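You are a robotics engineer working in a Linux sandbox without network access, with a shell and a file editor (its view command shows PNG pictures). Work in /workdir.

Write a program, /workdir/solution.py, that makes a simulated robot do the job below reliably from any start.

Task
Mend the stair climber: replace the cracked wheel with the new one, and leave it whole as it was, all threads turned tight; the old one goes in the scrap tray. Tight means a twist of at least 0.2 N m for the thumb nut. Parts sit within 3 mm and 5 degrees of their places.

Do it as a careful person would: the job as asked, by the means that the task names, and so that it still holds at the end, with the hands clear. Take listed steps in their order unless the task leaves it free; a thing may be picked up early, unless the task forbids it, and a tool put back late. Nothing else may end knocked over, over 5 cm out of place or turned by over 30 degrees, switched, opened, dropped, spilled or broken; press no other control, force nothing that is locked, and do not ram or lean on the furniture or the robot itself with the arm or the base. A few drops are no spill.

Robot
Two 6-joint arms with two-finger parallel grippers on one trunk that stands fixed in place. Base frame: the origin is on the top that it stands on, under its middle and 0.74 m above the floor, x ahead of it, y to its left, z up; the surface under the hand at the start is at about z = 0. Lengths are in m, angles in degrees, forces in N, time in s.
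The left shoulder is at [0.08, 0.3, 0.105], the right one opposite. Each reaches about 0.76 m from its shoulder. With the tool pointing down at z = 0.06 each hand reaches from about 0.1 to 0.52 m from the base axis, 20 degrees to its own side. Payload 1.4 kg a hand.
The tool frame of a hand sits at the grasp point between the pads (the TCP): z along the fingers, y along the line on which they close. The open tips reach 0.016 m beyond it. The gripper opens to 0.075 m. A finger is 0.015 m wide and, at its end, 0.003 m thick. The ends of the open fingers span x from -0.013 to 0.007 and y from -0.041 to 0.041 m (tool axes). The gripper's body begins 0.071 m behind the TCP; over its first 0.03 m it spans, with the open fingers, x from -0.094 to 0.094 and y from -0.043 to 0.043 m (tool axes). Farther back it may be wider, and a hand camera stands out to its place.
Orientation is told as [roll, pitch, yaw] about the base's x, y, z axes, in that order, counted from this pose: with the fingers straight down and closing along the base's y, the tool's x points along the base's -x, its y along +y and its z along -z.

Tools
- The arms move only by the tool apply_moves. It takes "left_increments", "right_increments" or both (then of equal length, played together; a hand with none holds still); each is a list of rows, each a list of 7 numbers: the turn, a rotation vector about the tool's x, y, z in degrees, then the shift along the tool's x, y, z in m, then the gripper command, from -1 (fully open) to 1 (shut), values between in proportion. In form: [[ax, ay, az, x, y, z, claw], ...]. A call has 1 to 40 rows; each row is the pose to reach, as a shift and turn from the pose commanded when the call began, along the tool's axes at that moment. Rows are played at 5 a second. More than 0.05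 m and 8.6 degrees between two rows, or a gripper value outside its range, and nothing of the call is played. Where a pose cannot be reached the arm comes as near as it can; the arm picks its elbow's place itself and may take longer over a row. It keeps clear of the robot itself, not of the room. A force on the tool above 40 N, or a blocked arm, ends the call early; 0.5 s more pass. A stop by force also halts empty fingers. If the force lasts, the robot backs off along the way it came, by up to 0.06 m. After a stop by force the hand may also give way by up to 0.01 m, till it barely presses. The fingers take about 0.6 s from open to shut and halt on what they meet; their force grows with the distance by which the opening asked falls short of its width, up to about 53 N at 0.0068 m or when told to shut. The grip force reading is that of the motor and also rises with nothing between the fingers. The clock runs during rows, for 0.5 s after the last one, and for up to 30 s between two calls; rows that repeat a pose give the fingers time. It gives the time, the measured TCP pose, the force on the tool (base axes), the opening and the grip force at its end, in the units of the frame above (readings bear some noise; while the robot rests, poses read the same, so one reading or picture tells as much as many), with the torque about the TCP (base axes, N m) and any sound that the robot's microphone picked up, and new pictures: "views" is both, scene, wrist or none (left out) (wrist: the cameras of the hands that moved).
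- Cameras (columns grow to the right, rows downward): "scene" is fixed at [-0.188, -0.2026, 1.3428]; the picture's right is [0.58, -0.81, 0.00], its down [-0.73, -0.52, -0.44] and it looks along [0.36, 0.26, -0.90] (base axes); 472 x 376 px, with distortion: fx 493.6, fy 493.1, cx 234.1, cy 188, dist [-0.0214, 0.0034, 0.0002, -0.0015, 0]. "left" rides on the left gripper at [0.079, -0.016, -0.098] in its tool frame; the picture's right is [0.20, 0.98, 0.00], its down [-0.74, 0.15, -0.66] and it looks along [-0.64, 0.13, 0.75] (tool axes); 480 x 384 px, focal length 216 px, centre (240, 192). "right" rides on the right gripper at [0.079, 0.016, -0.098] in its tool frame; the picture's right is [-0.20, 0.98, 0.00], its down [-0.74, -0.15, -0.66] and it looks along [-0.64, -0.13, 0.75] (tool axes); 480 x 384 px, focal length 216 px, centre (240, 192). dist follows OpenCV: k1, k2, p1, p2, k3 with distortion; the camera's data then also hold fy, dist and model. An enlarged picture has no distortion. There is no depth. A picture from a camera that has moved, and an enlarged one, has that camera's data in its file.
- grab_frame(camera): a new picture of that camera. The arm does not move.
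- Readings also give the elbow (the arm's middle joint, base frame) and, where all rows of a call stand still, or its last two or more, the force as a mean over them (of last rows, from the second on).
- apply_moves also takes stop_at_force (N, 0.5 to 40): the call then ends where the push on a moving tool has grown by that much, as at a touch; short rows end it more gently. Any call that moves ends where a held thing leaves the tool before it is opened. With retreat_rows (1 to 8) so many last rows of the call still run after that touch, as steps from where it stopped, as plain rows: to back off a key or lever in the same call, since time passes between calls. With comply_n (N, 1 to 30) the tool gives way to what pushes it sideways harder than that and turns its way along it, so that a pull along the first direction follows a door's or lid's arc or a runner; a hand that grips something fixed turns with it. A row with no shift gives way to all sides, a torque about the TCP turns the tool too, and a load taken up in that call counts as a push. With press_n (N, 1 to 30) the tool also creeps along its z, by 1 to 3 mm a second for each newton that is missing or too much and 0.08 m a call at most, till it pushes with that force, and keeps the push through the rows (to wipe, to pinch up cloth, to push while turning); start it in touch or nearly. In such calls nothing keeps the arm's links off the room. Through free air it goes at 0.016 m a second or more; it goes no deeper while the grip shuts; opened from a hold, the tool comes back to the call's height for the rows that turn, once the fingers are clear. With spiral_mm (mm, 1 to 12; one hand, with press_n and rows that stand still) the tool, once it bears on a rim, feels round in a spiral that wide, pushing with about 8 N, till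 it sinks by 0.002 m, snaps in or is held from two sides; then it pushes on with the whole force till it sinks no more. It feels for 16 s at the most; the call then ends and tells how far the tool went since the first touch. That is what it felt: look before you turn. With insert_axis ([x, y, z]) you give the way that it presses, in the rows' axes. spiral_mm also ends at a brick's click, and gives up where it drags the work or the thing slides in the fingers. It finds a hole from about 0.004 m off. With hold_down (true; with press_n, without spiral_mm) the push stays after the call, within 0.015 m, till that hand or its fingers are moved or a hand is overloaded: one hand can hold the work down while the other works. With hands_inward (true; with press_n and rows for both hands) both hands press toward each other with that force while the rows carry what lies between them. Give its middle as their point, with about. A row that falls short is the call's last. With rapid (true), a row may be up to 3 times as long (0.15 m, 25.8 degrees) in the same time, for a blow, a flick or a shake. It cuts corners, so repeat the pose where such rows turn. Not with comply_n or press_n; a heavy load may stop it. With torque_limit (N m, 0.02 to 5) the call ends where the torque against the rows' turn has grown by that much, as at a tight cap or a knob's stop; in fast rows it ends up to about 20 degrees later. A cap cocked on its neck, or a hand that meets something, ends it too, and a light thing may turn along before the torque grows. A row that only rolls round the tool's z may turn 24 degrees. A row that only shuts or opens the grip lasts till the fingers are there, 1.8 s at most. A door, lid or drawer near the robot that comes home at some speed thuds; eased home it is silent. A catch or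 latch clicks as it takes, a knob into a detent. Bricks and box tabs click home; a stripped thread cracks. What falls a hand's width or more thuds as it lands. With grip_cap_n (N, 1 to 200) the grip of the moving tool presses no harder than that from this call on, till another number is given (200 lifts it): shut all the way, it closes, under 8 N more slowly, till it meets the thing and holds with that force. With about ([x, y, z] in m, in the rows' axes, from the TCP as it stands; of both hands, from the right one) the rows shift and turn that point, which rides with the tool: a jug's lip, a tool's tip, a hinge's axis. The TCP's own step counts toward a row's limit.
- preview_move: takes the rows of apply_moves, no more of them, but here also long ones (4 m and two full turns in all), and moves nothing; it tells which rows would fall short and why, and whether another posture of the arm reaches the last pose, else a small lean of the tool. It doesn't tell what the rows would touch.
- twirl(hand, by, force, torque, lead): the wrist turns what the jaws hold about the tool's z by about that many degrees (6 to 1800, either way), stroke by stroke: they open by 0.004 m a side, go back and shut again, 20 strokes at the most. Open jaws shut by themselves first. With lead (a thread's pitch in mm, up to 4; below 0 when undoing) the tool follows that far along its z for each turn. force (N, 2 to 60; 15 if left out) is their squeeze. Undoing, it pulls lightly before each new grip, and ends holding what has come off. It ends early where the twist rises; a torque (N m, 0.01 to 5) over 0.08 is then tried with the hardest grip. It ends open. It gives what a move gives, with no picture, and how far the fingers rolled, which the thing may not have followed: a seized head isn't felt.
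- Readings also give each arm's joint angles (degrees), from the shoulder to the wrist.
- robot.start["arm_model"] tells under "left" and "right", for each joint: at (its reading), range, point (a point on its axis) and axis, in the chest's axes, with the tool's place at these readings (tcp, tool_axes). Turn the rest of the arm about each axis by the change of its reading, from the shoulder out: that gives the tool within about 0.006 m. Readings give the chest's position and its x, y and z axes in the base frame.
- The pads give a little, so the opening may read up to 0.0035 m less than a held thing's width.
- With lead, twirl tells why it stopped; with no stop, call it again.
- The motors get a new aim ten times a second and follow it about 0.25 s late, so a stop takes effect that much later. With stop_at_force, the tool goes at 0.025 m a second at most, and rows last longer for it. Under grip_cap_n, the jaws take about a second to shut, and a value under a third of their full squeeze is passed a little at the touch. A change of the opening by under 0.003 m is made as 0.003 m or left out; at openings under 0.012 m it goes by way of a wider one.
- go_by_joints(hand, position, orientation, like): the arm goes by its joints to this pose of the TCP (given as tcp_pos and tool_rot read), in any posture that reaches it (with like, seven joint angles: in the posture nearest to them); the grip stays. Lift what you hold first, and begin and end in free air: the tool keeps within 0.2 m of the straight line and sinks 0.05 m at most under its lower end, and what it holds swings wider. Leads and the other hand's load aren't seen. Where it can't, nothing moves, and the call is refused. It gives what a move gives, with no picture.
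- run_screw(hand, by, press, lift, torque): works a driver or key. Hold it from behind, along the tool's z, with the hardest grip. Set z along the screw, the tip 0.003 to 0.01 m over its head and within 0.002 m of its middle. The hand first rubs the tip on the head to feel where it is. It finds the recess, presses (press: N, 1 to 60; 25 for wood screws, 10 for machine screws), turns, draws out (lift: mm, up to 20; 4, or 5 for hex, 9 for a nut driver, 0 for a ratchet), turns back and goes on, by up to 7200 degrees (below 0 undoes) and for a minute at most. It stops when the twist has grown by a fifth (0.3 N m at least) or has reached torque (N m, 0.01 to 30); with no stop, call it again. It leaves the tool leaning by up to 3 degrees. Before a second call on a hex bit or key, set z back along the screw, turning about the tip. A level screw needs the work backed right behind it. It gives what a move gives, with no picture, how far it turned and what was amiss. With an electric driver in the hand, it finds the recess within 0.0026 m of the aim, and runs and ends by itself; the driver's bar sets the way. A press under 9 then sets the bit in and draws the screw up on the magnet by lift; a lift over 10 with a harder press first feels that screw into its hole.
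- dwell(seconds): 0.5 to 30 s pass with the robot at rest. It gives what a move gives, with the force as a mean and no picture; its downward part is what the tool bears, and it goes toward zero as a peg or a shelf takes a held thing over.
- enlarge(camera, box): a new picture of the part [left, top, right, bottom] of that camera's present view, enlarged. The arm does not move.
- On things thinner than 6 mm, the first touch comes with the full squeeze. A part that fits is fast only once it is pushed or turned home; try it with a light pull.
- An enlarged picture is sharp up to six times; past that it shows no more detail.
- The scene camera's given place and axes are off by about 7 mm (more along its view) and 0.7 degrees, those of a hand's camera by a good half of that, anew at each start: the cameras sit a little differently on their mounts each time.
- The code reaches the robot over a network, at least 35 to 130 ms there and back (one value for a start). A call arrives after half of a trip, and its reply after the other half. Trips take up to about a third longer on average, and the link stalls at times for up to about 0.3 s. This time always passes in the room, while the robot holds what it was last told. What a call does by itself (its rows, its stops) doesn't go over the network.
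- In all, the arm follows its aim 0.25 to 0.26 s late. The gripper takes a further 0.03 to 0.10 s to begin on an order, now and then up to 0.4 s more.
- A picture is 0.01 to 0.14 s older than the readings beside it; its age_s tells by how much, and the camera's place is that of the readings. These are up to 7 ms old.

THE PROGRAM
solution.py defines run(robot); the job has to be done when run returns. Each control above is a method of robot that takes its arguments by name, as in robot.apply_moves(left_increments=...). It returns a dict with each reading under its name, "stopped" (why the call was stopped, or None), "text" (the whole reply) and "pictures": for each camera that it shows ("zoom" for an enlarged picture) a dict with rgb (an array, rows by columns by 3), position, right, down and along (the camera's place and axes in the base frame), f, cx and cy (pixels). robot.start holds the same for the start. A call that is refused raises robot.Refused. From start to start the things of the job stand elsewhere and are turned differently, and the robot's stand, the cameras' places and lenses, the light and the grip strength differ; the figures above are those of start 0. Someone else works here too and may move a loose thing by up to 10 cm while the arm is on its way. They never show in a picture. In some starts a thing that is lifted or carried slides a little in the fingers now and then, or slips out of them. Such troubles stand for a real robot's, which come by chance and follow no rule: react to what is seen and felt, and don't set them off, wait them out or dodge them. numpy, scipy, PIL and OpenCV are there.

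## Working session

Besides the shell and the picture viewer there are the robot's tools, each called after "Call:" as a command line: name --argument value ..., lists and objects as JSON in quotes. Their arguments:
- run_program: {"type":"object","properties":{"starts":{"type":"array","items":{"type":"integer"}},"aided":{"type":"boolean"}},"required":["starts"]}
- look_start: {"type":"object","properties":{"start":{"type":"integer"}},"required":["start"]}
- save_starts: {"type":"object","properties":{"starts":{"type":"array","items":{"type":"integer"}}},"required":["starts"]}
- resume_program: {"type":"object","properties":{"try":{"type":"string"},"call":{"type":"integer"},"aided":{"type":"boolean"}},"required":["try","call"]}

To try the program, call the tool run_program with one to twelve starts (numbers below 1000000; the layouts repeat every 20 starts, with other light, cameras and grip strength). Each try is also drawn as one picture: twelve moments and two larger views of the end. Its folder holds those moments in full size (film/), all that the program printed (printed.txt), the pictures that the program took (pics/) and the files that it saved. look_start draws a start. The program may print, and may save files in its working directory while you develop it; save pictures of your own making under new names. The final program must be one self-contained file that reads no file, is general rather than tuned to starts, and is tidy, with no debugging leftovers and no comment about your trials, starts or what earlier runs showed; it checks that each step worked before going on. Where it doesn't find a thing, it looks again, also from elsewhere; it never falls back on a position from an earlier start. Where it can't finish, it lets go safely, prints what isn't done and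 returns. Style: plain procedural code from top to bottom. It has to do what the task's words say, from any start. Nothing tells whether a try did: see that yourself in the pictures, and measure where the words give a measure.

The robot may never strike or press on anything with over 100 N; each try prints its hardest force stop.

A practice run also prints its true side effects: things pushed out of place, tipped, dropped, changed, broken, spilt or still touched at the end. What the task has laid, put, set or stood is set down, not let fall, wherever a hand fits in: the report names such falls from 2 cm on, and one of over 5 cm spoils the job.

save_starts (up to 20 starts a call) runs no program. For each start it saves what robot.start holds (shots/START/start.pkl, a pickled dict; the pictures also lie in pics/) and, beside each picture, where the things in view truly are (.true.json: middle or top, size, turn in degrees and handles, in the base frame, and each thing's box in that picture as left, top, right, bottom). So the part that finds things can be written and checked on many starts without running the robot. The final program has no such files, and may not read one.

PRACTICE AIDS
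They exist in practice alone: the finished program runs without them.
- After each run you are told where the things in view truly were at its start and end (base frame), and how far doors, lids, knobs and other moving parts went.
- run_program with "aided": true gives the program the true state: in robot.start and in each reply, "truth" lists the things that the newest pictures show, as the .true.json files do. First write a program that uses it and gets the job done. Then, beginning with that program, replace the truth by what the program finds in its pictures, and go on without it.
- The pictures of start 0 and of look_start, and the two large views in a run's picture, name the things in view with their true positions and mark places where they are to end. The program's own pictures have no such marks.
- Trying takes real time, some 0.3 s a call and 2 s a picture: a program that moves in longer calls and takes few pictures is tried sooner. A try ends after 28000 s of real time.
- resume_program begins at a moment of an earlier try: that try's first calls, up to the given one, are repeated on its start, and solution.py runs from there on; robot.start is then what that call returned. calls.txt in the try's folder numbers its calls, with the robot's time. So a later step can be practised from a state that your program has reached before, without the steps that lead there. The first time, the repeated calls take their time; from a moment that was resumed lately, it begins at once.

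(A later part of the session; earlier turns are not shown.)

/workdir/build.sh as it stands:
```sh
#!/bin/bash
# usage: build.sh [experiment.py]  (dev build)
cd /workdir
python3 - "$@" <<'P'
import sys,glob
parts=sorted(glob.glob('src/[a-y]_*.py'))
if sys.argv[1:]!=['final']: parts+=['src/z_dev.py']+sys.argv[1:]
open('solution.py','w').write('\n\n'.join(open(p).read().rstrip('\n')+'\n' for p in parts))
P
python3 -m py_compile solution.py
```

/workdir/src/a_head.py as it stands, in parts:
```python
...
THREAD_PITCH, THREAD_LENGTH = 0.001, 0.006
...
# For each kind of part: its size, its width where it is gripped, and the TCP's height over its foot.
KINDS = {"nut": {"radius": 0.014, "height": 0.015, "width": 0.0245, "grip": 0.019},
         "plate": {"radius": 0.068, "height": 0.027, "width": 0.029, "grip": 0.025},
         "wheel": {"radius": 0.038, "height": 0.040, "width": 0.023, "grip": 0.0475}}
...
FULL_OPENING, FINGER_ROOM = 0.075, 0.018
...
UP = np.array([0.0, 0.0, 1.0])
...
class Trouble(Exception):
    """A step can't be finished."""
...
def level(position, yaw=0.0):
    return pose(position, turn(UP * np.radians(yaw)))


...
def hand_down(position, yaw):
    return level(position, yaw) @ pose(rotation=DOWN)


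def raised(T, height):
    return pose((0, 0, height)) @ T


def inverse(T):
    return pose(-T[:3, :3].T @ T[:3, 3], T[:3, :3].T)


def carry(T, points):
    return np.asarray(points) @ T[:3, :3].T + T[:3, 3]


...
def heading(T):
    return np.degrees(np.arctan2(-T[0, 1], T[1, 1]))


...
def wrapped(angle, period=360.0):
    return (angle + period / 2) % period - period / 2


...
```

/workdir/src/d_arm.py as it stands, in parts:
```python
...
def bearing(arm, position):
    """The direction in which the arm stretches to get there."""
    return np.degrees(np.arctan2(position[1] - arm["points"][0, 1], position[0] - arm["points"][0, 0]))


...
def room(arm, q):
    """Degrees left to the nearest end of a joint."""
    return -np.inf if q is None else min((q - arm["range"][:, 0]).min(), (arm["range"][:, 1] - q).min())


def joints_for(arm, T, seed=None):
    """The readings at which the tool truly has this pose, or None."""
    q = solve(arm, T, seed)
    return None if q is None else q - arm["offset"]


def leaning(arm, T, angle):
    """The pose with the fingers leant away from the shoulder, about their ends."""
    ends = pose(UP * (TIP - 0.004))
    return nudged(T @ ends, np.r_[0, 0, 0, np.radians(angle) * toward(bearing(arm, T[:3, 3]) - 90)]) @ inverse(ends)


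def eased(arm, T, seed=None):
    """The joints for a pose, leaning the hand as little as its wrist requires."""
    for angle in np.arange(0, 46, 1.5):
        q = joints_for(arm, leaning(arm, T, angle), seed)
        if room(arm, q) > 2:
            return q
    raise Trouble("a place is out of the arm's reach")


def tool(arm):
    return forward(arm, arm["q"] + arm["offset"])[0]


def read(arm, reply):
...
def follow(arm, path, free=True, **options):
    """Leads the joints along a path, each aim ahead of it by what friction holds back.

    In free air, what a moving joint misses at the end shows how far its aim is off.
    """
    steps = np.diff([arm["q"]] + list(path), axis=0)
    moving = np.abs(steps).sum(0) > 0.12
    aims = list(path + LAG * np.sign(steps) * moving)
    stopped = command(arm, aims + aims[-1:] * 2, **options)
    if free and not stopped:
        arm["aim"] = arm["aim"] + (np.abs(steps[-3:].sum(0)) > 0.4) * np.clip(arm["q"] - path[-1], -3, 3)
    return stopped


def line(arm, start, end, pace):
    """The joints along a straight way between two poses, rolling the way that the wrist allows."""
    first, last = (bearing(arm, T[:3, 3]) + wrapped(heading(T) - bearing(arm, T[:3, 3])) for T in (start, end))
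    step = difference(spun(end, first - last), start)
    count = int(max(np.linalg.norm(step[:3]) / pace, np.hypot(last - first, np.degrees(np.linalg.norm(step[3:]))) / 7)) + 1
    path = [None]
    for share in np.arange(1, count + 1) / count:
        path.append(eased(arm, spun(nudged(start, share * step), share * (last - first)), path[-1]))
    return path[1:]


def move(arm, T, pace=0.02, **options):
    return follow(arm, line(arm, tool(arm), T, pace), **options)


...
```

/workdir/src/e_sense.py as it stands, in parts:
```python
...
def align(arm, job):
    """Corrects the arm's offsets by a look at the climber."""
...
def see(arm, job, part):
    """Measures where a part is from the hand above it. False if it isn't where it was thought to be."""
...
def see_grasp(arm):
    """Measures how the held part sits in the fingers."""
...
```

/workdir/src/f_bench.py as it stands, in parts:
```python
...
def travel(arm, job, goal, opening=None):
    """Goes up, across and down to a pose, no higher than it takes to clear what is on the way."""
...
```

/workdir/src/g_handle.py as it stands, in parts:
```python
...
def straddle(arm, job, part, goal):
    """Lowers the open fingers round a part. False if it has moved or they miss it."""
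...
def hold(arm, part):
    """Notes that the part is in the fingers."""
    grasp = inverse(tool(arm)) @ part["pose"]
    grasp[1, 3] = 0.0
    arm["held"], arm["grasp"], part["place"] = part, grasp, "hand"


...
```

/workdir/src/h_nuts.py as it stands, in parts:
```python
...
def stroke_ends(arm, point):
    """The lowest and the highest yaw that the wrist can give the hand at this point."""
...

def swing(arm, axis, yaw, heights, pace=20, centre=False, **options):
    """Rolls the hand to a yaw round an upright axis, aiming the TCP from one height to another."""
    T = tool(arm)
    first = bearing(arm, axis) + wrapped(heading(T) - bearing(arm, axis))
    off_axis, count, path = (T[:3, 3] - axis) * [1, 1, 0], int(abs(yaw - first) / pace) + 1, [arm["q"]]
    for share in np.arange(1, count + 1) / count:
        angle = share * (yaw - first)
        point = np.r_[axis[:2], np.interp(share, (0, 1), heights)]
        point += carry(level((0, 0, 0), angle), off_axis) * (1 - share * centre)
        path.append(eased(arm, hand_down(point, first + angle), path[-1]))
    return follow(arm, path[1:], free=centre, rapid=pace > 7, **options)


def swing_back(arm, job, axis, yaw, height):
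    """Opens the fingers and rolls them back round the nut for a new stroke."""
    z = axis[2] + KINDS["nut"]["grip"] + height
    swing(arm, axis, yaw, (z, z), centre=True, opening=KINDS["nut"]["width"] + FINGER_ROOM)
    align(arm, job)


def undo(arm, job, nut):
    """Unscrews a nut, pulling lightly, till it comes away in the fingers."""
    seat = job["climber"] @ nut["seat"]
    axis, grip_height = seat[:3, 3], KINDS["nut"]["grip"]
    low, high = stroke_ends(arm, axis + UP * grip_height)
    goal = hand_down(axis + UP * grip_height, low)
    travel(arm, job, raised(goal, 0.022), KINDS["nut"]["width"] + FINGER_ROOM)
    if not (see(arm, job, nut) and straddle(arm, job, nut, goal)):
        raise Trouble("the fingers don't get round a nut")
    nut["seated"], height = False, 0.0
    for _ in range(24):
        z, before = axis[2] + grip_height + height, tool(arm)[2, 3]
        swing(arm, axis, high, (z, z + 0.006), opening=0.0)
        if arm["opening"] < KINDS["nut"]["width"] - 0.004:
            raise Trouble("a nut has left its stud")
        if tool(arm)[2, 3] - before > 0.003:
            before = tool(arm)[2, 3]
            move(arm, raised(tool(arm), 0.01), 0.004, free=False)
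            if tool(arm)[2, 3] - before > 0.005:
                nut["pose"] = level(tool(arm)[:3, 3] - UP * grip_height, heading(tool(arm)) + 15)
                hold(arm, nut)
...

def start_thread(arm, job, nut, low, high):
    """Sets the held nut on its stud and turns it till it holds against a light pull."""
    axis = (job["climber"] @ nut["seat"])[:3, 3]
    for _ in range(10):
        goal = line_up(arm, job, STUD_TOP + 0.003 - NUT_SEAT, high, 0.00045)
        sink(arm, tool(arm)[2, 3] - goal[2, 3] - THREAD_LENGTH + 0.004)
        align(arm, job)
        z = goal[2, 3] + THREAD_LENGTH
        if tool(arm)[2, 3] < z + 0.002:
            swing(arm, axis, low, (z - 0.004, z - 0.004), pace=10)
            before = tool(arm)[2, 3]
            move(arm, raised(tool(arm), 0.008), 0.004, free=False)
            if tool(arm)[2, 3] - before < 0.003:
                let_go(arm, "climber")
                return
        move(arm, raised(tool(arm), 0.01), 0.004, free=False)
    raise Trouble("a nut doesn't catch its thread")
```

```bash
cd /workdir && python3 - <<'P'
s=open('src/d_arm.py').read()
old=s[s.index('def eased'):s.index('def tool(')]
new='''def eased(arm, T, seed=None):
    """The joints for a pose, leaning the hand as little as its wrist requires."""
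    angle = 0.0
    while angle < 45:
        q = joints_for(arm, leaning(arm, T, angle), seed)
        if room(arm, q) > 2:
            return q
        angle += min(3.0, 0.6 * (2.1 - room(arm, q)))
    raise Trouble("a place is out of the arm's reach")


'''
s=s.replace(old,new)
old=s[s.index('    if free and not stopped:'):s.index('def line(')]
new='''    if free and not stopped:
        steady = (abs(np.sign(steps[-3:]).sum(0)) == 3) & (abs(steps[-3:].sum(0)) > 0.8)
        arm["aim"] = arm["aim"] + steady * np.clip(0.6 * (arm["q"] - path[-1]), -1, 1)
    return stopped


'''
s=s.replace(old,new)
open('src/d_arm.py','w').write(s)

s=open('src/h_nuts.py').read()
old=s[s.index('def swing('):s.index('def start_thread')]
new='''def swing(arm, axis, yaw, heights, pace=20, centre=False, **options):
    """Rolls the hand to a yaw round an upright axis, aiming the TCP through these heights."""
    T = tool(arm)
    first = bearing(arm, axis) + wrapped(heading(T) - bearing(arm, axis))
    off_axis, count, path = (T[:3, 3] - axis) * [1, 1, 0], int(abs(yaw - first) / pace) + 1, [arm["q"]]
    for share in np.arange(1, count + 1) / count:
        angle = share * (yaw - first)
        point = np.r_[axis[:2], np.interp(share, np.linspace(0, 1, len(heights)), heights)]
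        point += carry(level((0, 0, 0), angle), off_axis) * (1 - share * centre)
        path.append(eased(arm, hand_down(point, first + angle), path[-1]))
    return follow(arm, path[1:], free=centre, rapid=pace > 7, **options)


def swing_back(arm, job, nut, yaw, height):
    """Opens the fingers and rolls them back round the nut, clear over the plate, for a new stroke."""
    goal = hand_down((job["climber"] @ nut["seat"])[:3, 3] + UP * (KINDS["nut"]["grip"] + height), yaw)
    swing(arm, goal[:3, 3], yaw, goal[2, 3] + np.array([0.005, 0.006, 0.006, 0.006, 0]), centre=True,
          opening=KINDS["nut"]["width"] + FINGER_ROOM)
    align(arm, job)
    if (abs(carry(inverse(goal), tool(arm)[:3, 3])) > [0.003, 0.005, 0.003]).any():
        move(arm, raised(tool(arm), 0.018), 0.006, free=False)
        come_round(arm, job, nut, goal)


def come_round(arm, job, nut, goal):
    """Brings the open fingers down round a nut on its stud."""
    travel(arm, job, raised(goal, 0.022), KINDS["nut"]["width"] + FINGER_ROOM)
    if not (see(arm, job, nut) and straddle(arm, job, nut, goal)):
        raise Trouble("the fingers don't get round a nut")


def undo(arm, job, nut):
    """Unscrews a nut, pulling lightly, till it comes away in the fingers."""
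    point = (job["climber"] @ nut["seat"])[:3, 3] + UP * KINDS["nut"]["grip"]
    low, high = stroke_ends(arm, point)
    come_round(arm, job, nut, hand_down(point, low))
    nut["seated"], height = False, 0.0
    for _ in range(24):
        z, before = point[2] + height, tool(arm)[2, 3]
        swing(arm, point, high, (z, z + 0.006), opening=0.0)
        if arm["opening"] < KINDS["nut"]["width"] - 0.004:
            raise Trouble("a nut has left its stud")
        if tool(arm)[2, 3] - before > 0.003:
            before = tool(arm)[2, 3]
            move(arm, raised(tool(arm), 0.01), 0.004, free=False)
            if tool(arm)[2, 3] - before > 0.005:
                nut["pose"] = level(tool(arm)[:3, 3] - UP * KINDS["nut"]["grip"], heading(tool(arm)) + 15)
                hold(arm, nut)
                see_grasp(arm)
                return
        height = min(height + THREAD_PITCH * (high - low) / 360, THREAD_LENGTH)
        swing_back(arm, job, nut, low, height)
    raise Trouble("a nut doesn't come off")


'''
s=s.replace(old,new)
open('src/h_nuts.py','w').write(s)
s=open('src/a_head.py').read()
s=s.replace('"width": 0.0245, "grip": 0.019}','"width": 0.0245, "grip": 0.020}')
open('src/a_head.py','w').write(s)
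P
./build.sh exp/e5.py
```

```text
(no output)
```

Call:
run_program --starts '[4]' --aided true

```text
start 4: the program ran to its end; ended at 507 s after 265 calls; force stops 0; side effects: none; picture: runs/017_start4/film.png
truly, at the start (base frame, m): wheel middle [0.275, -0.266, 0.02], turned 58.0 degrees; wheel middle [0.389, -0.09, 0.045], turned -90.0 degrees; wheel middle [0.308, -0.043, 0.045], turned -90.0 degrees; star plate middle [0.348, -0.09, 0.08], turned -90.0 degrees; thumb nut middle [0.389, -0.09, 0.078], turned -90.0 degrees; thumb nut middle [0.308, -0.043, 0.078], turned -90.0 degrees; thumb nut middle [0.308, -0.137, 0.078], turned -90.0 degrees; cracked wheel middle [0.308, -0.137, 0.045], turned -90.0 degrees; scrap tray top [0.33, -0.425, 0.004], turned -90.0 degrees; scrap tray middle [0.33, -0.425, 0.018], turned -90.0 degrees; stock carton middle [0.475, 0.475, 0.025], turned -91.0 degrees; stock carton middle [0.285, 0.475, 0.025], turned -89.0 degrees; leaflet middle [0.59, -0.049, 0.133], turned -76.0 degrees; stock carton middle [0.665, 0.475, 0.025], turned -89.0 degrees; stock carton middle [0.475, -0.655, 0.025], turned -89.0 degrees; stock carton middle [0.285, -0.655, 0.025], turned -91.0 degrees
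truly, at the end (base frame, m): wheel middle [0.308, -0.137, 0.045], turned 84.0 degrees; wheel middle [0.389, -0.09, 0.045], turned -90.0 degrees; wheel middle [0.308, -0.043, 0.045], turned -90.0 degrees; star plate middle [0.348, -0.09, 0.08], turned -90.0 degrees; thumb nut middle [0.235, 0.03, 0.008], turned -103.0 degrees; thumb nut middle [0.373, -0.257, 0.008], turned -110.0 degrees; thumb nut middle [0.238, -0.191, 0.008], turned -58.0 degrees; cracked wheel middle [0.328, -0.42, 0.024], turned -151.0 degrees; stock carton middle [0.475, 0.475, 0.025], turned -91.0 degrees; stock carton middle [0.285, 0.475, 0.025], turned -89.0 degrees; leaflet middle [0.59, -0.049, 0.133], turned -76.0 degrees; stock carton middle [0.665, 0.475, 0.025], turned -89.0 degrees; scrap tray middle [0.33, -0.425, 0.018], turned -90.0 degrees
 
[247 t701]       fit 0.82 [-0.07  0.    0.15] [-0.05 -0.06  0.03]
[247 t701]   see_grasp  True g [ 1.04  0.17 23.95] tilt [-0.11 -0.9 ] | tcp [321.16 -89.68 116.45] yaw 40.2 lean 1.7 w 28.6 F [0.9, 0.2, 0.0] Mz 0.03 
[249 t708]   settle   | tcp [323.29 -92.36 106.76] yaw 39.4 lean 0.8 w 28.5 F [0.2, -0.4, 0.9] Mz 0.01 
[250 t709]       fit 0.97 [-1.38  0.93 -0.46] [-0.1   0.31  0.21]
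[250 t709]   align  True off [ 0.11 -0.27  0.69  2.66  1.38  0.12] | tcp [324.08 -93.47 107.23] yaw 39.2 lean 1.0 w 28.5 F [0.2, -0.4, 0.9] Mz 0.01 
[251 t712]   settle   | tcp [323.43 -91.61 107.4 ] yaw 39.4 lean 0.9 w 28.5 F [0.2, -0.4, 1.6] Mz 0.04 
[252 t713]       fit 0.96 [-0.62  1.15 -0.18] [0.14 0.03 0.06]
[252 t713]   align  True off [-0.   -0.24  0.61  2.77  1.5   0.07] | tcp [324.   -92.5  107.59] yaw 39.3 lean 1.0 w 28.5 F [0.2, -0.4, 1.6] Mz 0.04 
[254 t719]   settle   | tcp [322.42 -92.59 105.38] yaw 39.4 lean 0.9 w 28.5 F [-0.5, -0.7, 0.9] Mz 0.01 
[255 t720]       fit 0.96 [ 0.19 -0.75  0.4 ] [-0.09  0.03  0.01]
[255 t720]   align  True off [ 0.06 -0.28  0.75  2.6   1.46  0.16] | tcp [322.17 -92.01 104.98] yaw 39.4 lean 0.8 w 28.5 F [-0.5, -0.7, 0.9] Mz 0.01 
[257 t728]   settle   | tcp [323.76 -92.01 107.04] yaw 39.3 lean 0.9 w 28.5 F [-0.1, -0.4, 1.5] Mz -0.03 
[258 t728]       fit 0.92 [ 0.67 -0.1  -0.16] [ 0.02 -0.08 -0.12]
[258 t729]   align  True off [ 0.13 -0.28  0.73  2.69  1.42  0.09] | tcp [323.24 -91.88 107.19] yaw 39.4 lean 0.9 w 28.5 F [-0.1, -0.4, 1.5] Mz -0.03 
[258 t729]   line_up   | tcp [323.24 -91.88 107.19] yaw 39.4 lean 0.9 w 28.5 F [-0.1, -0.4, 1.5] Mz -0.03 TRUE [('star plate', (0.348, -0.09, 0.097), -90.0, 0)]
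[259 t732]   lower  2.42 | tcp [322.72 -92.15  89.61] yaw 39.4 lean 0.7 w 28.5 F [2.2, -0.6, 5.8] Mz -0.04 TRUE [('star plate', (0.348, -0.091, 0.08), -90.0, 0)]
[260 t734]   lower  5.86 | tcp [322.45 -91.67  89.81] yaw 39.4 lean 0.8 w 28.5 F [3.2, 2.0, 7.3] Mz 0.04 
[261 t735]       fit 0.93 [-0.38  0.58  0.11] [0.01 0.01 0.01]
[261 t735]   align  True off [ 0.03 -0.3   0.78  2.65  1.43  0.  ] | tcp [322.81 -92.24  89.7 ] yaw 39.4 lean 0.8 w 28.5 F [3.2, 2.0, 7.3] Mz 0.04 
[262 t735]       fit 0.77 [ 0.08 -0.05  0.09] [-0.16 -0.58 -0.2 ]
[262 t735]   see_grasp  True g [ 1.02  0.08 23.86] tilt [ 0.23 -0.41] | tcp [322.81 -92.24  89.7 ] yaw 39.4 lean 0.8 w 28.5 F [3.2, 2.0, 7.3] Mz 0.04 
[264 t738]   let_go   | tcp [322.6  -92.82  90.22] yaw 39.4 lean 0.7 w 47.5 F [-1.1, 0.2, -0.5] Mz -0.01 
[265 t740] CHECKPOINT plateon call 265
```

View /workdir/runs/017_start4/film.png

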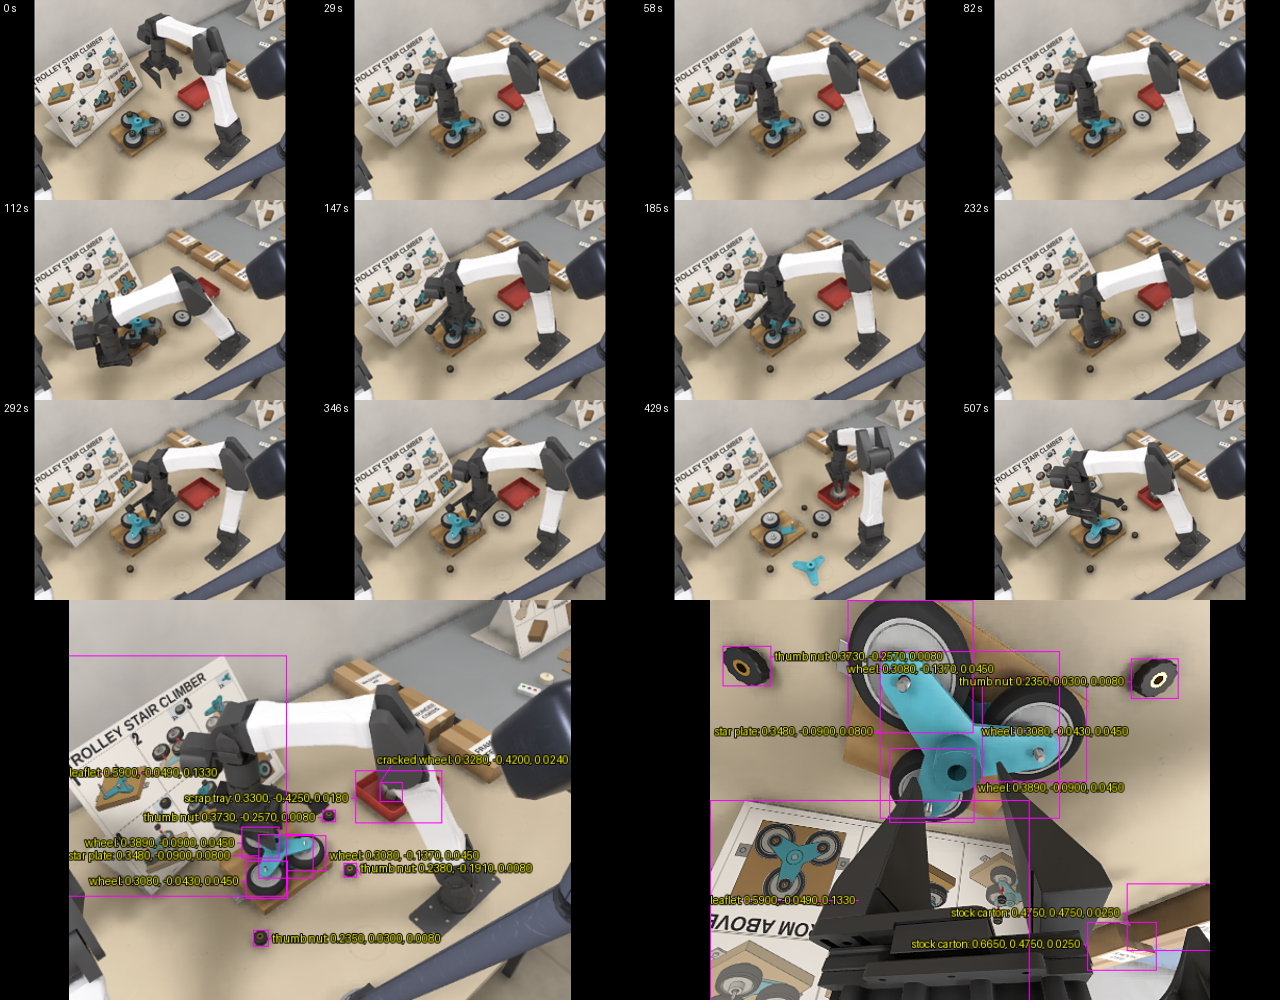

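```bash
cd /workdir && cut -c1-230 runs/017_start4/printed.txt | awk 'NR>8' | grep -v "      fit" | head -75
```

```text
[8 t17]   travel   | tcp [377.82 -94.9  109.9 ] yaw -82.5 lean 0.5 w 43.0 F [3.2, 1.4, 1.4] Mz 0.02 
[9 t18]   align  True off [ 0.22 -0.11  0.55  2.64  1.3  -0.04] | tcp [376.67 -93.34 109.88] yaw -82.2 lean 0.2 w 43.0 F [3.2, 1.4, 1.4] Mz 0.02 
[9 t19]   see nut True | tcp [376.67 -93.34 109.88] yaw -82.2 lean 0.2 w 43.0 F [3.2, 1.4, 1.4] Mz 0.02 
[11 t21]   align  True off [-0.1  -0.25  0.59  2.58  1.33 -0.1 ] | tcp [377.39 -93.07  92.68] yaw -82.8 lean 0.1 w 43.0 F [2.4, 0.2, 1.1] Mz 0.03 
[11 t21]   see nut True | tcp [377.39 -93.07  92.68] yaw -82.8 lean 0.1 w 43.0 F [2.4, 0.2, 1.1] Mz 0.03 
[14 t28]   settle   | tcp [376.71 -92.05 108.99] yaw -82.7 lean 0.0 w 43.0 F [2.0, 0.5, 1.8] Mz 0.01 
[16 t30]   align  True off [-0.13 -0.24  0.57  2.56  1.32 -0.09] | tcp [376.89 -92.21  90.77] yaw -82.7 lean 0.1 w 43.0 F [0.6, 0.2, 2.2] Mz 0.01 
[16 t30]   see nut True | tcp [376.89 -92.21  90.77] yaw -82.7 lean 0.1 w 43.0 F [0.6, 0.2, 2.2] Mz 0.01 
[16 t30]   straddle nut True | tcp [376.89 -92.21  90.77] yaw -82.7 lean 0.1 w 43.0 F [0.6, 0.2, 2.2] Mz 0.01 
[17 t39]   swing   | tcp [378.69 -93.33  92.81] yaw 147.5 lean 0.2 w 24.4 F [0.8, -0.4, -1.6] Mz -0.07 TRUE [('thumb nut', (0.389, -0.09, 0.079), 140.0, 0)]
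[18 t46]   swing   | tcp [375.63 -90.77  89.  ] yaw -82.0 lean 0.4 w 42.5 F [2.8, 1.2, 1.0] Mz 0.03 TRUE [('thumb nut', (0.389, -0.09, 0.079), 136.0, 0)]
[19 t47]   align  True off [-0.11 -0.2   0.77  2.39  1.25  0.04] | tcp [375.36 -90.58  87.93] yaw -82.1 lean 0.5 w 42.5 F [2.8, 1.2, 1.0] Mz 0.03 
[21 t51]   travel   | tcp [377.22 -92.   113.32] yaw -82.7 lean 0.1 w 42.5 F [2.5, 2.5, 1.4] Mz -0.01 
[22 t52]   align  True off [ 0.29 -0.08  0.55  2.6   1.4  -0.  ] | tcp [376.   -90.21 113.43] yaw -82.3 lean 0.3 w 42.5 F [2.5, 2.5, 1.4] Mz -0.01 
[22 t52]   see nut True | tcp [376.   -90.21 113.43] yaw -82.3 lean 0.3 w 42.5 F [2.5, 2.5, 1.4] Mz -0.01 
[24 t55]   align  True off [ 0.21 -0.22  0.55  2.58  1.38 -0.13] | tcp [376.21 -91.53  91.69] yaw -82.5 lean 0.1 w 42.5 F [0.5, 1.5, 1.4] Mz -0.01 
[24 t55]   see nut True | tcp [376.21 -91.53  91.69] yaw -82.5 lean 0.1 w 42.5 F [0.5, 1.5, 1.4] Mz -0.01 
[24 t55]   straddle nut True | tcp [376.21 -91.53  91.69] yaw -82.5 lean 0.1 w 42.5 F [0.5, 1.5, 1.4] Mz -0.01 
[25 t66]   swing   | tcp [378.48 -92.1   93.74] yaw 147.6 lean 0.2 w 24.4 F [0.8, 0.1, -1.1] Mz -0.12 TRUE [('thumb nut', (0.389, -0.09, 0.08), 7.0, 0)]
[26 t71]   swing   | tcp [375.83 -90.34  92.18] yaw -82.5 lean 0.1 w 42.4 F [3.7, 1.2, 0.8] Mz 0.04 TRUE [('thumb nut', (0.389, -0.09, 0.08), 5.0, 0)]
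[27 t72]   align  True off [-0.12 -0.21  0.77  2.39  1.35 -0.08] | tcp [376.81 -92.15  91.18] yaw -82.8 lean 0.2 w 42.4 F [3.7, 1.2, 0.8] Mz 0.04 
[28 t82]   swing   | tcp [378.48 -93.53  92.63] yaw 147.1 lean 0.5 w 24.8 F [0.6, 0.0, 0.4] Mz -0.06 TRUE [('thumb nut', (0.389, -0.09, 0.08), -124.0, 0)]
[29 t88]   swing   | tcp [375.57 -91.11  92.08] yaw -82.1 lean 0.1 w 42.8 F [3.9, 1.8, 1.0] Mz 0.05 TRUE [('thumb nut', (0.389, -0.09, 0.08), -137.0, 0)]
[30 t89]   align  True off [-0.09 -0.16  0.67  2.47  1.3  -0.03] | tcp [375.56 -90.74  92.24] yaw -82.1 lean 0.0 w 42.8 F [3.9, 1.8, 1.0] Mz 0.05 
[31 t98]   swing   | tcp [379.51 -93.66  93.64] yaw 147.2 lean 0.2 w 24.6 F [1.2, 1.2, -1.5] Mz -0.03 TRUE [('thumb nut', (0.389, -0.09, 0.081), 94.0, 0)]
[32 t102]   swing   | tcp [375.95 -91.35  93.04] yaw -82.4 lean 0.5 w 42.6 F [2.9, 1.9, 1.0] Mz 0.01 TRUE [('thumb nut', (0.389, -0.09, 0.081), 81.0, 0)]
[33 t103]   align  True off [-0.09 -0.18  0.79  2.39  1.37 -0.04] | tcp [375.85 -91.65  92.62] yaw -82.4 lean 0.6 w 42.6 F [2.9, 1.9, 1.0] Mz 0.01 
[34 t110]   swing   | tcp [379.34 -93.97  94.5 ] yaw 147.3 lean 0.7 w 24.2 F [1.2, 1.3, -1.2] Mz -0.11 TRUE [('thumb nut', (0.389, -0.09, 0.082), -48.0, 0)]
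[35 t115]   swing   | tcp [376.06 -91.72  94.7 ] yaw -82.5 lean 0.2 w 42.3 F [2.1, 0.3, 1.1] Mz 0.02 TRUE [('thumb nut', (0.389, -0.09, 0.082), -57.0, 0)]
[36 t116]   align  True off [-0.06 -0.13  0.61  2.55  1.33  0.01] | tcp [376.06 -91.37  95.2 ] yaw -82.5 lean 0.2 w 42.3 F [2.1, 0.3, 1.1] Mz 0.02 
[37 t122]   swing   | tcp [379.02 -93.73  96.53] yaw 147.1 lean 0.2 w 24.7 F [-1.3, -1.0, -2.3] Mz -0.08 TRUE [('thumb nut', (0.389, -0.09, 0.082), 172.0, 0)]
[38 t126]   swing   | tcp [377.16 -91.18  94.9 ] yaw -82.4 lean 0.3 w 42.6 F [4.0, 1.0, 1.0] Mz 0.03 TRUE [('thumb nut', (0.389, -0.09, 0.082), 160.0, 0)]
[39 t127]   align  True off [-0.1  -0.15  0.68  2.47  1.25  0.03] | tcp [377.22 -91.2   94.76] yaw -82.5 lean 0.3 w 42.6 F [4.0, 1.0, 1.0] Mz 0.03 
[40 t133]   swing   | tcp [379.22 -94.18  96.21] yaw 147.1 lean 0.3 w 24.7 F [1.4, 1.5, -1.4] Mz -0.06 TRUE [('thumb nut', (0.389, -0.09, 0.083), 31.0, 0)]
[41 t137]   swing   | tcp [375.25 -90.62  95.17] yaw -82.6 lean 0.1 w 42.6 F [4.8, 2.5, 1.2] Mz 0.0 TRUE [('thumb nut', (0.389, -0.09, 0.083), 27.0, 0)]
[42 t138]   align  True off [-0.12 -0.21  0.8   2.39  1.24 -0.05] | tcp [375.07 -90.79  94.99] yaw -82.5 lean 0.1 w 42.6 F [4.8, 2.5, 1.2] Mz 0.0 
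[43 t145]   swing   | tcp [379.66 -94.13  96.19] yaw 147.6 lean 0.6 w 24.4 F [2.1, 2.6, -0.8] Mz -0.04 TRUE [('thumb nut', (0.389, -0.09, 0.083), -105.0, 0)]
[44 t149]   swing   | tcp [376.18 -90.99  95.81] yaw -82.3 lean 0.3 w 42.4 F [3.6, 1.7, 0.9] Mz 0.07 TRUE [('thumb nut', (0.389, -0.09, 0.083), -110.0, 0)]
[45 t149]   align  True off [-0.11 -0.13  0.64  2.49  1.25 -0.06] | tcp [376.37 -90.8   96.06] yaw -82.3 lean 0.3 w 42.4 F [3.6, 1.7, 0.9] Mz 0.07 
[46 t155]   swing   | tcp [379.74 -93.99  97.57] yaw 147.2 lean 0.4 w 24.8 F [1.3, 1.1, 0.7] Mz -0.06 TRUE [('thumb nut', (0.389, -0.09, 0.084), 120.0, 0)]
[47 t159]   swing   | tcp [376.87 -90.78  97.25] yaw -82.3 lean 0.2 w 42.8 F [3.6, 1.9, 1.7] Mz 0.02 TRUE [('thumb nut', (0.389, -0.09, 0.084), 110.0, 0)]
[48 t160]   align  True off [-0.12 -0.15  0.64  2.53  1.26 -0.09] | tcp [376.8  -90.97  97.33] yaw -82.3 lean 0.2 w 42.8 F [3.6, 1.9, 1.7] Mz 0.02 
[49 t167]   swing   | tcp [378.4  -94.87 102.81] yaw 148.6 lean 0.8 w 24.3 F [2.9, 3.0, 1.7] Mz -0.02 TRUE [('thumb nut', (0.388, -0.091, 0.09), -18.0, 2)]
[51 t171]   see_grasp  True g [-0.79  0.11 19.98] tilt [ 0.25 -0.36] | tcp [378.49 -94.02 113.79] yaw 149.0 lean 0.8 w 24.3 F [-1.6, -1.7, -2.5] Mz 0.04 TRUE [('thumb nut', (0.388, -0.09, 0.101), -17.0, 2)]
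[51 t171] >> park 
[52 t181]   travel   | tcp [222.56  27.93  69.99] yaw 63.5 lean 0.7 w 24.3 F [0.0, 1.0, 1.1] Mz 0.03 TRUE [('thumb nut', (0.235, 0.03, 0.056), -103.0, 0)]
[53 t182]   spot_is_bare  True | tcp [222.56  27.93  69.99] yaw 63.5 lean 0.7 w 24.3 F [0.0, 1.0, 1.1] Mz 0.03 
[53 t182] >> set_down 
[54 t183]   see_grasp  True g [-0.87  0.24 19.85] tilt [ 0.82 -0.76] | tcp [222.56  27.93  69.99] yaw 63.5 lean 0.7 w 24.3 F [0.0, 1.0, 1.1] Mz 0.03 
[55 t186]   travel   | tcp [223.05  28.12  37.7 ] yaw 63.4 lean 0.8 w 24.3 F [-0.3, 0.2, 1.1] Mz 0.05 TRUE [('thumb nut', (0.235, 0.031, 0.024), -103.0, 0)]
[56 t189]   lower  5.82 | tcp [222.69  27.02  20.69] yaw 63.5 lean 0.9 w 24.3 F [-1.6, -2.8, 5.2] Mz 0.02 TRUE [('thumb nut', (0.235, 0.03, 0.008), -103.0, 1)]
[58 t193]   let_go   | tcp [223.27  26.93  21.78] yaw 63.4 lean 0.9 w 42.3 F [-0.7, -0.8, 0.6] Mz 0.02 TRUE [('thumb nut', (0.235, 0.03, 0.008), -103.0, 0)]
[59 t194]   see nut True | tcp [223.27  26.93  21.78] yaw 63.4 lean 0.9 w 42.3 F [-0.7, -0.8, 0.6] Mz 0.02 
[60 t195] >> undo nut
[61 t202]   travel   | tcp [294.69 -46.86 112.02] yaw -67.9 lean 0.3 w 42.3 F [0.8, 1.1, 1.6] Mz 0.02 
[62 t203]   align  True off [ 0.2  -0.38  0.85  2.52  1.31 -0.15] | tcp [292.63 -46.28 112.36] yaw -67.5 lean 0.3 w 42.3 F [0.8, 1.1, 1.6] Mz 0.02 
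[62 t203]   see nut True | tcp [292.63 -46.28 112.36] yaw -67.5 lean 0.3 w 42.3 F [0.8, 1.1, 1.6] Mz 0.02 
[64 t206]   align  True off [ 0.2  -0.38  0.69  2.69  1.38 -0.14] | tcp [294.97 -45.94  94.33] yaw -68.9 lean 0.5 w 42.3 F [0.3, 1.1, 1.4] Mz 0.03 
[64 t206]   see nut True | tcp [294.97 -45.94  94.33] yaw -68.9 lean 0.5 w 42.3 F [0.3, 1.1, 1.4] Mz 0.03 
[67 t212]   settle   | tcp [294.93 -46.71 108.09] yaw -69.2 lean 0.5 w 42.3 F [0.6, -0.9, 1.6] Mz 0.04 
[69 t215]   align  True off [-0.22 -0.45  0.79  2.57  1.27 -0.15] | tcp [297.61 -46.22  92.64] yaw -69.1 lean 0.3 w 42.3 F [0.5, -0.6, 2.3] Mz -0.03 
[69 t215]   see nut True | tcp [297.61 -46.22  92.64] yaw -69.1 lean 0.3 w 42.3 F [0.5, -0.6, 2.3] Mz -0.03 
[69 t215]   straddle nut True | tcp [297.61 -46.22  92.64] yaw -69.1 lean 0.3 w 42.3 F [0.5, -0.6, 2.3] Mz -0.03 
[70 t224]   swing   | tcp [296.47 -46.56  94.11] yaw 161.8 lean 0.4 w 24.3 F [1.0, 1.6, -0.5] Mz -0.07 TRUE [('thumb nut', (0.308, -0.043, 0.079), 142.0, 0)]
[71 t229]   swing   | tcp [292.43 -44.73  89.14] yaw -67.8 lean 0.6 w 42.3 F [2.5, 2.5, 0.5] Mz 0.06 
[72 t230]   align  True off [-0.12 -0.2   0.76  2.61  1.32 -0.07] | tcp [292.11 -44.45  87.85] yaw -67.8 lean 0.8 w 42.3 F [2.5, 2.5, 0.5] Mz 0.06 
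[74 t233]   travel   | tcp [293.92 -45.45 112.57] yaw -68.5 lean 0.3 w 42.3 F [0.2, 0.8, 1.6] Mz 0.03 
[75 t234]   align  True off [ 0.2  -0.31  0.64  2.72  1.38 -0.17] | tcp [292.58 -44.31 113.67] yaw -68.1 lean 0.2 w 42.3 F [0.2, 0.8, 1.6] Mz 0.03 
[75 t234]   see nut True | tcp [292.58 -44.31 113.67] yaw -68.1 lean 0.2 w 42.3 F [0.2, 0.8, 1.6] Mz 0.03 
[77 t237]   align  True off [ 0.16 -0.41  0.73  2.65  1.31 -0.16] | tcp [294.89 -44.67  93.36] yaw -69.0 lean 0.3 w 42.3 F [-0.3, 0.7, 1.0] Mz 0.05 
[77 t237]   see nut True | tcp [294.89 -44.67  93.36] yaw -69.0 lean 0.3 w 42.3 F [-0.3, 0.7, 1.0] Mz 0.05 
[80 t243]   settle   | tcp [295.03 -46.31 109.34] yaw -69.2 lean 0.4 w 42.3 F [0.2, -0.4, 1.8] Mz 0.05 
[82 t246]   align  True off [ 0.12 -0.31  0.55  2.77  1.42 -0.12] | tcp [296.79 -46.72  92.16] yaw -69.1 lean 0.0 w 42.3 F [-0.9, 0.5, 1.4] Mz -0.02 
[82 t246]   see nut True | tcp [296.79 -46.72  92.16] yaw -69.1 lean 0.0 w 42.3 F [-0.9, 0.5, 1.4] Mz -0.02 
[82 t246]   straddle nut True | tcp [296.79 -46.72  92.16] yaw -69.1 lean 0.0 w 42.3 F [-0.9, 0.5, 1.4] Mz -0.02 
```

```bash
cd /workdir && cut -c1-250 runs/017_start4/printed.txt | awk '/CHECKPOINT nuts/{f=1} f' | sed 's/ F \[[^]]*\] Mz [-0-9.]*//' | head -130
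```

```text
[176 t542] CHECKPOINT nuts call 176
[176 t542] >> take plate
[177 t546]   travel   | tcp [324.97 -92.66 124.57] yaw 37.2 lean 1.5 w 46.8 
[178 t547]       fit 0.79 [2.31 0.35 0.06] [ 0.17 -0.43 -0.17]
[178 t547]   align  True off [-0.18  0.03  0.35  2.92  1.22 -0.28] | tcp [323.6  -92.65 124.5 ] yaw 37.4 lean 1.0 w 46.8 
[178 t547]   see plate True | tcp [323.6  -92.65 124.5 ] yaw 37.4 lean 1.0 w 46.8 
[180 t550]       fit 0.79 [ 0.31 -0.15 -0.58] [-0.08 -0.12  0.05]
[180 t550]   align  True off [-0.23  0.04  0.21  3.09  1.09 -0.28] | tcp [323.57 -92.08  93.99] yaw 37.6 lean 0.6 w 46.8 
[180 t550]   see plate True | tcp [323.57 -92.08  93.99] yaw 37.6 lean 0.6 w 46.8 
[185 t560]   settle   | tcp [322.6  -92.07 109.27] yaw 38.6 lean 0.2 w 46.8 
[187 t562]       fit 0.78 [ 0.93 -1.03  0.53] [ 0.17  0.09 -0.4 ]
[187 t562]   align  True off [ 0.15  0.08  0.29  3.02  1.27 -0.3 ] | tcp [321.89 -92.48  90.25] yaw 38.6 lean 0.3 w 46.8 
[187 t562]   see plate True | tcp [321.89 -92.48  90.25] yaw 38.6 lean 0.3 w 46.8 
[187 t562]   straddle plate True | tcp [321.89 -92.48  90.25] yaw 38.6 lean 0.3 w 46.8 
[188 t564]   close_on plate True | tcp [322.07 -92.66  90.14] yaw 38.6 lean 0.2 w 28.6 
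[190 t568]       fit 0.80 [-0.19 -0.08  0.13] [0.12 0.12 0.12]
[190 t569]   see_grasp  True g [-0.44  0.05 24.01] tilt [ 0.16 -0.15] | tcp [321.79 -92.68 109.44] yaw 38.7 lean 0.6 w 28.6 TRUE [('star plate', (0.349, -0.089, 0.099), -90.0, 0)]
[190 t569] >> park 
[191 t575]   travel   | tcp [132.19 -83.35  72.94] yaw 71.6 lean 0.4 w 28.6 TRUE [('star plate', (0.157, -0.074, 0.061), -57.0, 0)]
[192 t576]   spot_is_bare  True | tcp [132.19 -83.35  72.94] yaw 71.6 lean 0.4 w 28.6 
[192 t576] >> set_down 
[193 t576]       fit 0.90 [ 0.1   0.11 -0.42] [-0.37  0.36 -0.25]
[193 t576]   see_grasp  True g [-0.58 -0.   24.42] tilt [-0.31 -0.37] | tcp [132.19 -83.35  72.94] yaw 71.6 lean 0.4 w 28.6 
[194 t579]   travel   | tcp [131.56 -83.37  39.17] yaw 71.7 lean 0.2 w 28.6 TRUE [('star plate', (0.157, -0.075, 0.028), -57.0, 0)]
[195 t581]   lower  5.49 | tcp [131.55 -84.04  24.91] yaw 71.7 lean 0.3 w 28.6 TRUE [('star plate', (0.156, -0.075, 0.014), -57.0, 0)]
[197 t584]   let_go   | tcp [131.53 -84.53  25.6 ] yaw 71.7 lean 0.3 w 46.5 
[198 t585]       fit 0.75 [ 0.11 -0.12 -0.27] [-0.01  0.66  0.25]
[198 t585]   see plate True | tcp [131.53 -84.53  25.6 ] yaw 71.7 lean 0.3 w 46.5 
[199 t586] CHECKPOINT plate call 199
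[199 t586] >> take cracked wheel
[200 t591]   travel   | tcp [ 295.89 -140.59   92.81] yaw 34.6 lean 0.2 w 40.6 
[201 t592]       fit 0.90 [-1.87  1.3  -0.9 ] [0.13 0.37 0.27]
[201 t592]   align  True off [ 0.04 -0.1   0.27  2.97  1.59 -0.14] | tcp [ 296.92 -141.56   93.66] yaw 34.3 lean 0.3 w 40.6 
[201 t592]   see cracked wheel True | tcp [ 296.92 -141.56   93.66] yaw 34.3 lean 0.3 w 40.6 
[203 t594]       fit 0.96 [-0.35  0.6   0.09] [-0.   -0.05  0.21]
[203 t594]   align  True off [-0.1  -0.08  0.27  2.99  1.56 -0.07] | tcp [ 294.64 -140.22   73.17] yaw 34.2 lean 0.5 w 40.7 
[203 t594]   see cracked wheel True | tcp [ 294.64 -140.22   73.17] yaw 34.2 lean 0.5 w 40.7 
[203 t594]   straddle cracked wheel True | tcp [ 294.64 -140.22   73.17] yaw 34.2 lean 0.5 w 40.7 
[204 t596]   close_on cracked wheel True | tcp [ 294.83 -140.6    72.89] yaw 34.1 lean 0.5 w 22.9 
[206 t603]       fit 0.73 [-0.1  -0.22 -0.77] [ 0.09  0.85 -0.  ]
[206 t603]   see_grasp  True g [-1.71 -0.13 48.65] tilt [-0.47 -0.11] | tcp [ 296.35 -140.97  131.63] yaw 34.0 lean 0.5 w 22.9 TRUE [('cracked wheel', (0.309, -0.136, 0.103), -90.0, 0)]
[206 t603] CHECKPOINT cracked call 206
[207 t611]   travel   | tcp [ 328.68 -431.78  119.81] yaw -26.1 lean 0.4 w 22.9 TRUE [('cracked wheel', (0.344, -0.428, 0.091), -150.0, 1)]
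[208 t612] >> set_down 
[209 t613]       fit 0.75 [ 0.   -0.09 -0.03] [-0.1   0.06  0.07]
[209 t613]   see_grasp  True g [-1.75 -0.21 48.68] tilt [-0.48  0.01] | tcp [ 328.68 -431.78  119.81] yaw -26.1 lean 0.4 w 22.9 
[210 t617]   travel   | tcp [ 312.74 -424.35   66.36] yaw -26.1 lean 0.1 w 22.9 TRUE [('cracked wheel', (0.328, -0.42, 0.038), -150.0, 1)]
[211 t619]   lower  4.62 | tcp [ 311.21 -424.93   52.28] yaw -26.5 lean 0.1 w 22.9 TRUE [('cracked wheel', (0.327, -0.42, 0.024), -150.0, 1)]
[213 t623]   let_go   | tcp [ 311.72 -423.65   53.15] yaw -26.4 lean 0.5 w 41.0 TRUE [('cracked wheel', (0.327, -0.42, 0.024), -151.0, 1)]
[214 t624]       fit 0.73 [-0.41 -0.37  0.17] [0.53 0.16 0.  ]
[214 t624]   see cracked wheel True | tcp [ 311.72 -423.65   53.15] yaw -26.4 lean 0.5 w 41.0 
[215 t627] CHECKPOINT tray call 215
[215 t627] >> take new wheel
[216 t629]   travel   | tcp [ 263.2  -269.42   69.12] yaw 8.1 lean 0.4 w 41.0 TRUE [('cracked wheel', (0.328, -0.42, 0.024), -151.0, 0)]
[217 t630]       fit 0.78 [-1.07  0.49  0.54] [-0.37  0.79 -0.  ]
[217 t630]   see new wheel True | tcp [ 263.2  -269.42   69.12] yaw 8.1 lean 0.4 w 41.0 
[219 t633]       fit 0.77 [ 0.23 -0.14 -0.32] [-0.28  0.67  0.01]
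[219 t633]   see new wheel True | tcp [ 261.45 -269.75   48.28] yaw 8.2 lean 0.2 w 41.0 
[219 t633]   straddle new wheel True | tcp [ 261.45 -269.75   48.28] yaw 8.2 lean 0.2 w 41.0 
[220 t634]   close_on new wheel True | tcp [ 261.37 -270.29   48.24] yaw 8.4 lean 0.2 w 22.7 
[222 t637]       fit 0.70 [-0.02  0.19 -0.1 ] [ 0.52  0.03 -0.  ]
[222 t637]   see_grasp  True g [-0.65  0.19 48.12] tilt [-0.59 -0.52] | tcp [ 261.19 -270.37   59.16] yaw 8.3 lean 0.1 w 22.7 TRUE [('wheel', (0.275, -0.266, 0.03), 58.0, 1)]
[222 t637] CHECKPOINT spare call 222
[222 t637] >> put_on 
[222 t637] >> line_up 
[223 t644]   travel   | tcp [ 294.59 -139.83  140.19] yaw 33.8 lean 1.9 w 22.7 TRUE [('wheel', (0.307, -0.136, 0.112), 83.0, 2)]
[224 t645]       fit 0.99 [ 1.09 -1.2   0.54] [-0.5  -0.35 -0.05]
[224 t645]   align  True off [-0.4  -0.12  0.49  2.82  0.94 -0.41] | tcp [ 294.4  -139.87  139.42] yaw 33.8 lean 1.7 w 22.7 
[225 t646]       fit 0.72 [ 0.05  0.05 -0.06] [ 0.08 -0.03  0.  ]
[225 t646]   see_grasp  True g [-0.72  0.21 48.18] tilt [-0.52 -0.56] | tcp [ 294.4  -139.87  139.42] yaw 33.8 lean 1.7 w 22.7 
[227 t654]   settle   | tcp [ 295.02 -140.01  130.54] yaw 34.2 lean 0.7 w 22.7 
[228 t655]       fit 0.99 [-0.46  0.46  0.3 ] [0.15 0.17 0.03]
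[228 t655]   align  True off [-0.31 -0.17  0.6   2.71  1.16 -0.29] | tcp [ 295.08 -140.11  130.28] yaw 34.2 lean 0.9 w 22.7 
[228 t655]   line_up   | tcp [ 295.08 -140.11  130.28] yaw 34.2 lean 0.9 w 22.7 TRUE [('wheel', (0.308, -0.137, 0.102), 84.0, 1)]
[229 t658]   lower  1.5 | tcp [ 295.06 -140.29  111.78] yaw 34.1 lean 0.9 w 22.7 TRUE [('wheel', (0.308, -0.136, 0.084), 84.0, 1)]
[230 t662]   lower  0.67 | tcp [ 294.64 -140.78   92.45] yaw 34.2 lean 1.1 w 22.6 TRUE [('wheel', (0.308, -0.137, 0.065), 84.0, 1)]
[231 t666]   lower  1.58 | tcp [ 294.53 -140.66   74.03] yaw 34.2 lean 1.3 w 22.6 TRUE [('wheel', (0.308, -0.137, 0.047), 84.0, 1)]
[232 t669]   lower  5.26 | tcp [ 294.62 -140.67   72.44] yaw 34.2 lean 1.3 w 22.6 TRUE [('wheel', (0.308, -0.137, 0.045), 84.0, 1)]
[233 t670]       fit 0.86 [-0.14 -0.14 -0.85] [ 0.05  0.05 -0.08]
[233 t670]   align  True off [-0.26 -0.18  0.41  2.89  1.22 -0.32] | tcp [ 294.77 -140.51   73.3 ] yaw 34.2 lean 1.3 w 22.6 
[234 t671]       fit 0.70 [ 0.03 -0.03  0.01] [-0.06 -0.05 -0.  ]
[234 t671]   see_grasp  True g [-0.72  0.17 48.17] tilt [-0.51 -0.48] | tcp [ 294.77 -140.51   73.3 ] yaw 34.2 lean 1.3 w 22.6 
[236 t675]   let_go   | tcp [ 295.04 -141.29   74.18] yaw 34.1 lean 1.5 w 40.6 
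[237 t677] CHECKPOINT wheelon call 237
[237 t677] >> take plate
[238 t681]   travel   | tcp [134.37 -85.68  57.37] yaw 71.6 lean 0.5 w 46.5 TRUE [('wheel', (0.308, -0.137, 0.045), 84.0, 0)]
[239 t682]       fit 0.73 [ 2.54  0.29 -1.1 ] [ 0.25 -0.02 -0.64]
[239 t682]   see plate True | tcp [134.37 -85.68  57.37] yaw 71.6 lean 0.5 w 46.5 
[241 t685]       fit 0.74 [-0.3  -0.74  1.33] [ 0.29  0.76 -0.04]
[241 t685]   see plate True | tcp [135.47 -83.89  25.62] yaw 71.8 lean 0.3 w 46.5 
[241 t685]   straddle plate True | tcp [135.47 -83.89  25.62] yaw 71.8 lean 0.3 w 46.5 
[242 t688]   close_on plate True | tcp [135.18 -84.09  25.27] yaw 71.8 lean 0.2 w 28.6 
[244 t691]       fit 0.79 [-0.28 -0.43  0.22] [-0.21  0.02 -0.2 ]
[244 t691]   see_grasp  True g [ 1.    0.13 24.1 ] tilt [-0.13 -0.97] | tcp [135.13 -84.05  36.05] yaw 71.9 lean 0.4 w 28.6 TRUE [('star plate', (0.158, -0.076, 0.024), -58.0, 0)]
[244 t691] CHECKPOINT plate2 call 244
[244 t691] >> put_on 
[244 t691] >> line_up 
[245 t699]   travel   | tcp [323.39 -92.25 117.6 ] yaw 40.0 lean 1.8 w 28.6 TRUE [('star plate', (0.346, -0.088, 0.107), -89.0, 2)]
[246 t700]       fit 0.91 [ 2.57 -2.21  1.15] [ 0.18 -0.17 -0.13]
[246 t700]   align  True off [0.28 0.04 0.41 2.94 1.26 0.1 ] | tcp [321.16 -89.68 116.45] yaw 40.2 lean 1.7 w 28.6 
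[247 t701]       fit 0.82 [-0.07  0.    0.15] [-0.05 -0.06  0.03]
[247 t701]   see_grasp  True g [ 1.04  0.17 23.95] tilt [-0.11 -0.9 ] | tcp [321.16 -89.68 116.45] yaw 40.2 lean 1.7 w 28.6 
[249 t708]   settle   | tcp [323.29 -92.36 106.76] yaw 39.4 lean 0.8 w 28.5 
[250 t709]       fit 0.97 [-1.38  0.93 -0.46] [-0.1   0.31  0.21]
[250 t709]   align  True off [ 0.11 -0.27  0.69  2.66  1.38  0.12] | tcp [324.08 -93.47 107.23] yaw 39.2 lean 1.0 w 28.5 
[251 t712]   settle   | tcp [323.43 -91.61 107.4 ] yaw 39.4 lean 0.9 w 28.5 
[252 t713]       fit 0.96 [-0.62  1.15 -0.18] [0.14 0.03 0.06]
[252 t713]   align  True off [-0.   -0.24  0.61  2.77  1.5   0.07] | tcp [324.   -92.5  107.59] yaw 39.3 lean 1.0 w 28.5 
[254 t719]   settle   | tcp [322.42 -92.59 105.38] yaw 39.4 lean 0.9 w 28.5 
[255 t720]       fit 0.96 [ 0.19 -0.75  0.4 ] [-0.09  0.03  0.01]
[255 t720]   align  True off [ 0.06 -0.28  0.75  2.6   1.46  0.16] | tcp [322.17 -92.01 104.98] yaw 39.4 lean 0.8 w 28.5 
[257 t728]   settle   | tcp [323.76 -92.01 107.04] yaw 39.3 lean 0.9 w 28.5 
[258 t728]       fit 0.92 [ 0.67 -0.1  -0.16] [ 0.02 -0.08 -0.12]
[258 t729]   align  True off [ 0.13 -0.28  0.73  2.69  1.42  0.09] | tcp [323.24 -91.88 107.19] yaw 39.4 lean 0.9 w 28.5 
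[258 t729]   line_up   | tcp [323.24 -91.88 107.19] yaw 39.4 lean 0.9 w 28.5 TRUE [('star plate', (0.348, -0.09, 0.097), -90.0, 0)]
[259 t732]   lower  2.42 | tcp [322.72 -92.15  89.61] yaw 39.4 lean 0.7 w 28.5 TRUE [('star plate', (0.348, -0.091, 0.08), -90.0, 0)]
[260 t734]   lower  5.86 | tcp [322.45 -91.67  89.81] yaw 39.4 lean 0.8 w 28.5 
[261 t735]       fit 0.93 [-0.38  0.58  0.11] [0.01 0.01 0.01]
[261 t735]   align  True off [ 0.03 -0.3   0.78  2.65  1.43  0.  ] | tcp [322.81 -92.24  89.7 ] yaw 39.4 lean 0.8 w 28.5 
[262 t735]       fit 0.77 [ 0.08 -0.05  0.09] [-0.16 -0.58 -0.2 ]
[262 t735]   see_grasp  True g [ 1.02  0.08 23.86] tilt [ 0.23 -0.41] | tcp [322.81 -92.24  89.7 ] yaw 39.4 lean 0.8 w 28.5 
[264 t738]   let_go   | tcp [322.6  -92.82  90.22] yaw 39.4 lean 0.7 w 47.5 
[265 t740] CHECKPOINT plateon call 265
```

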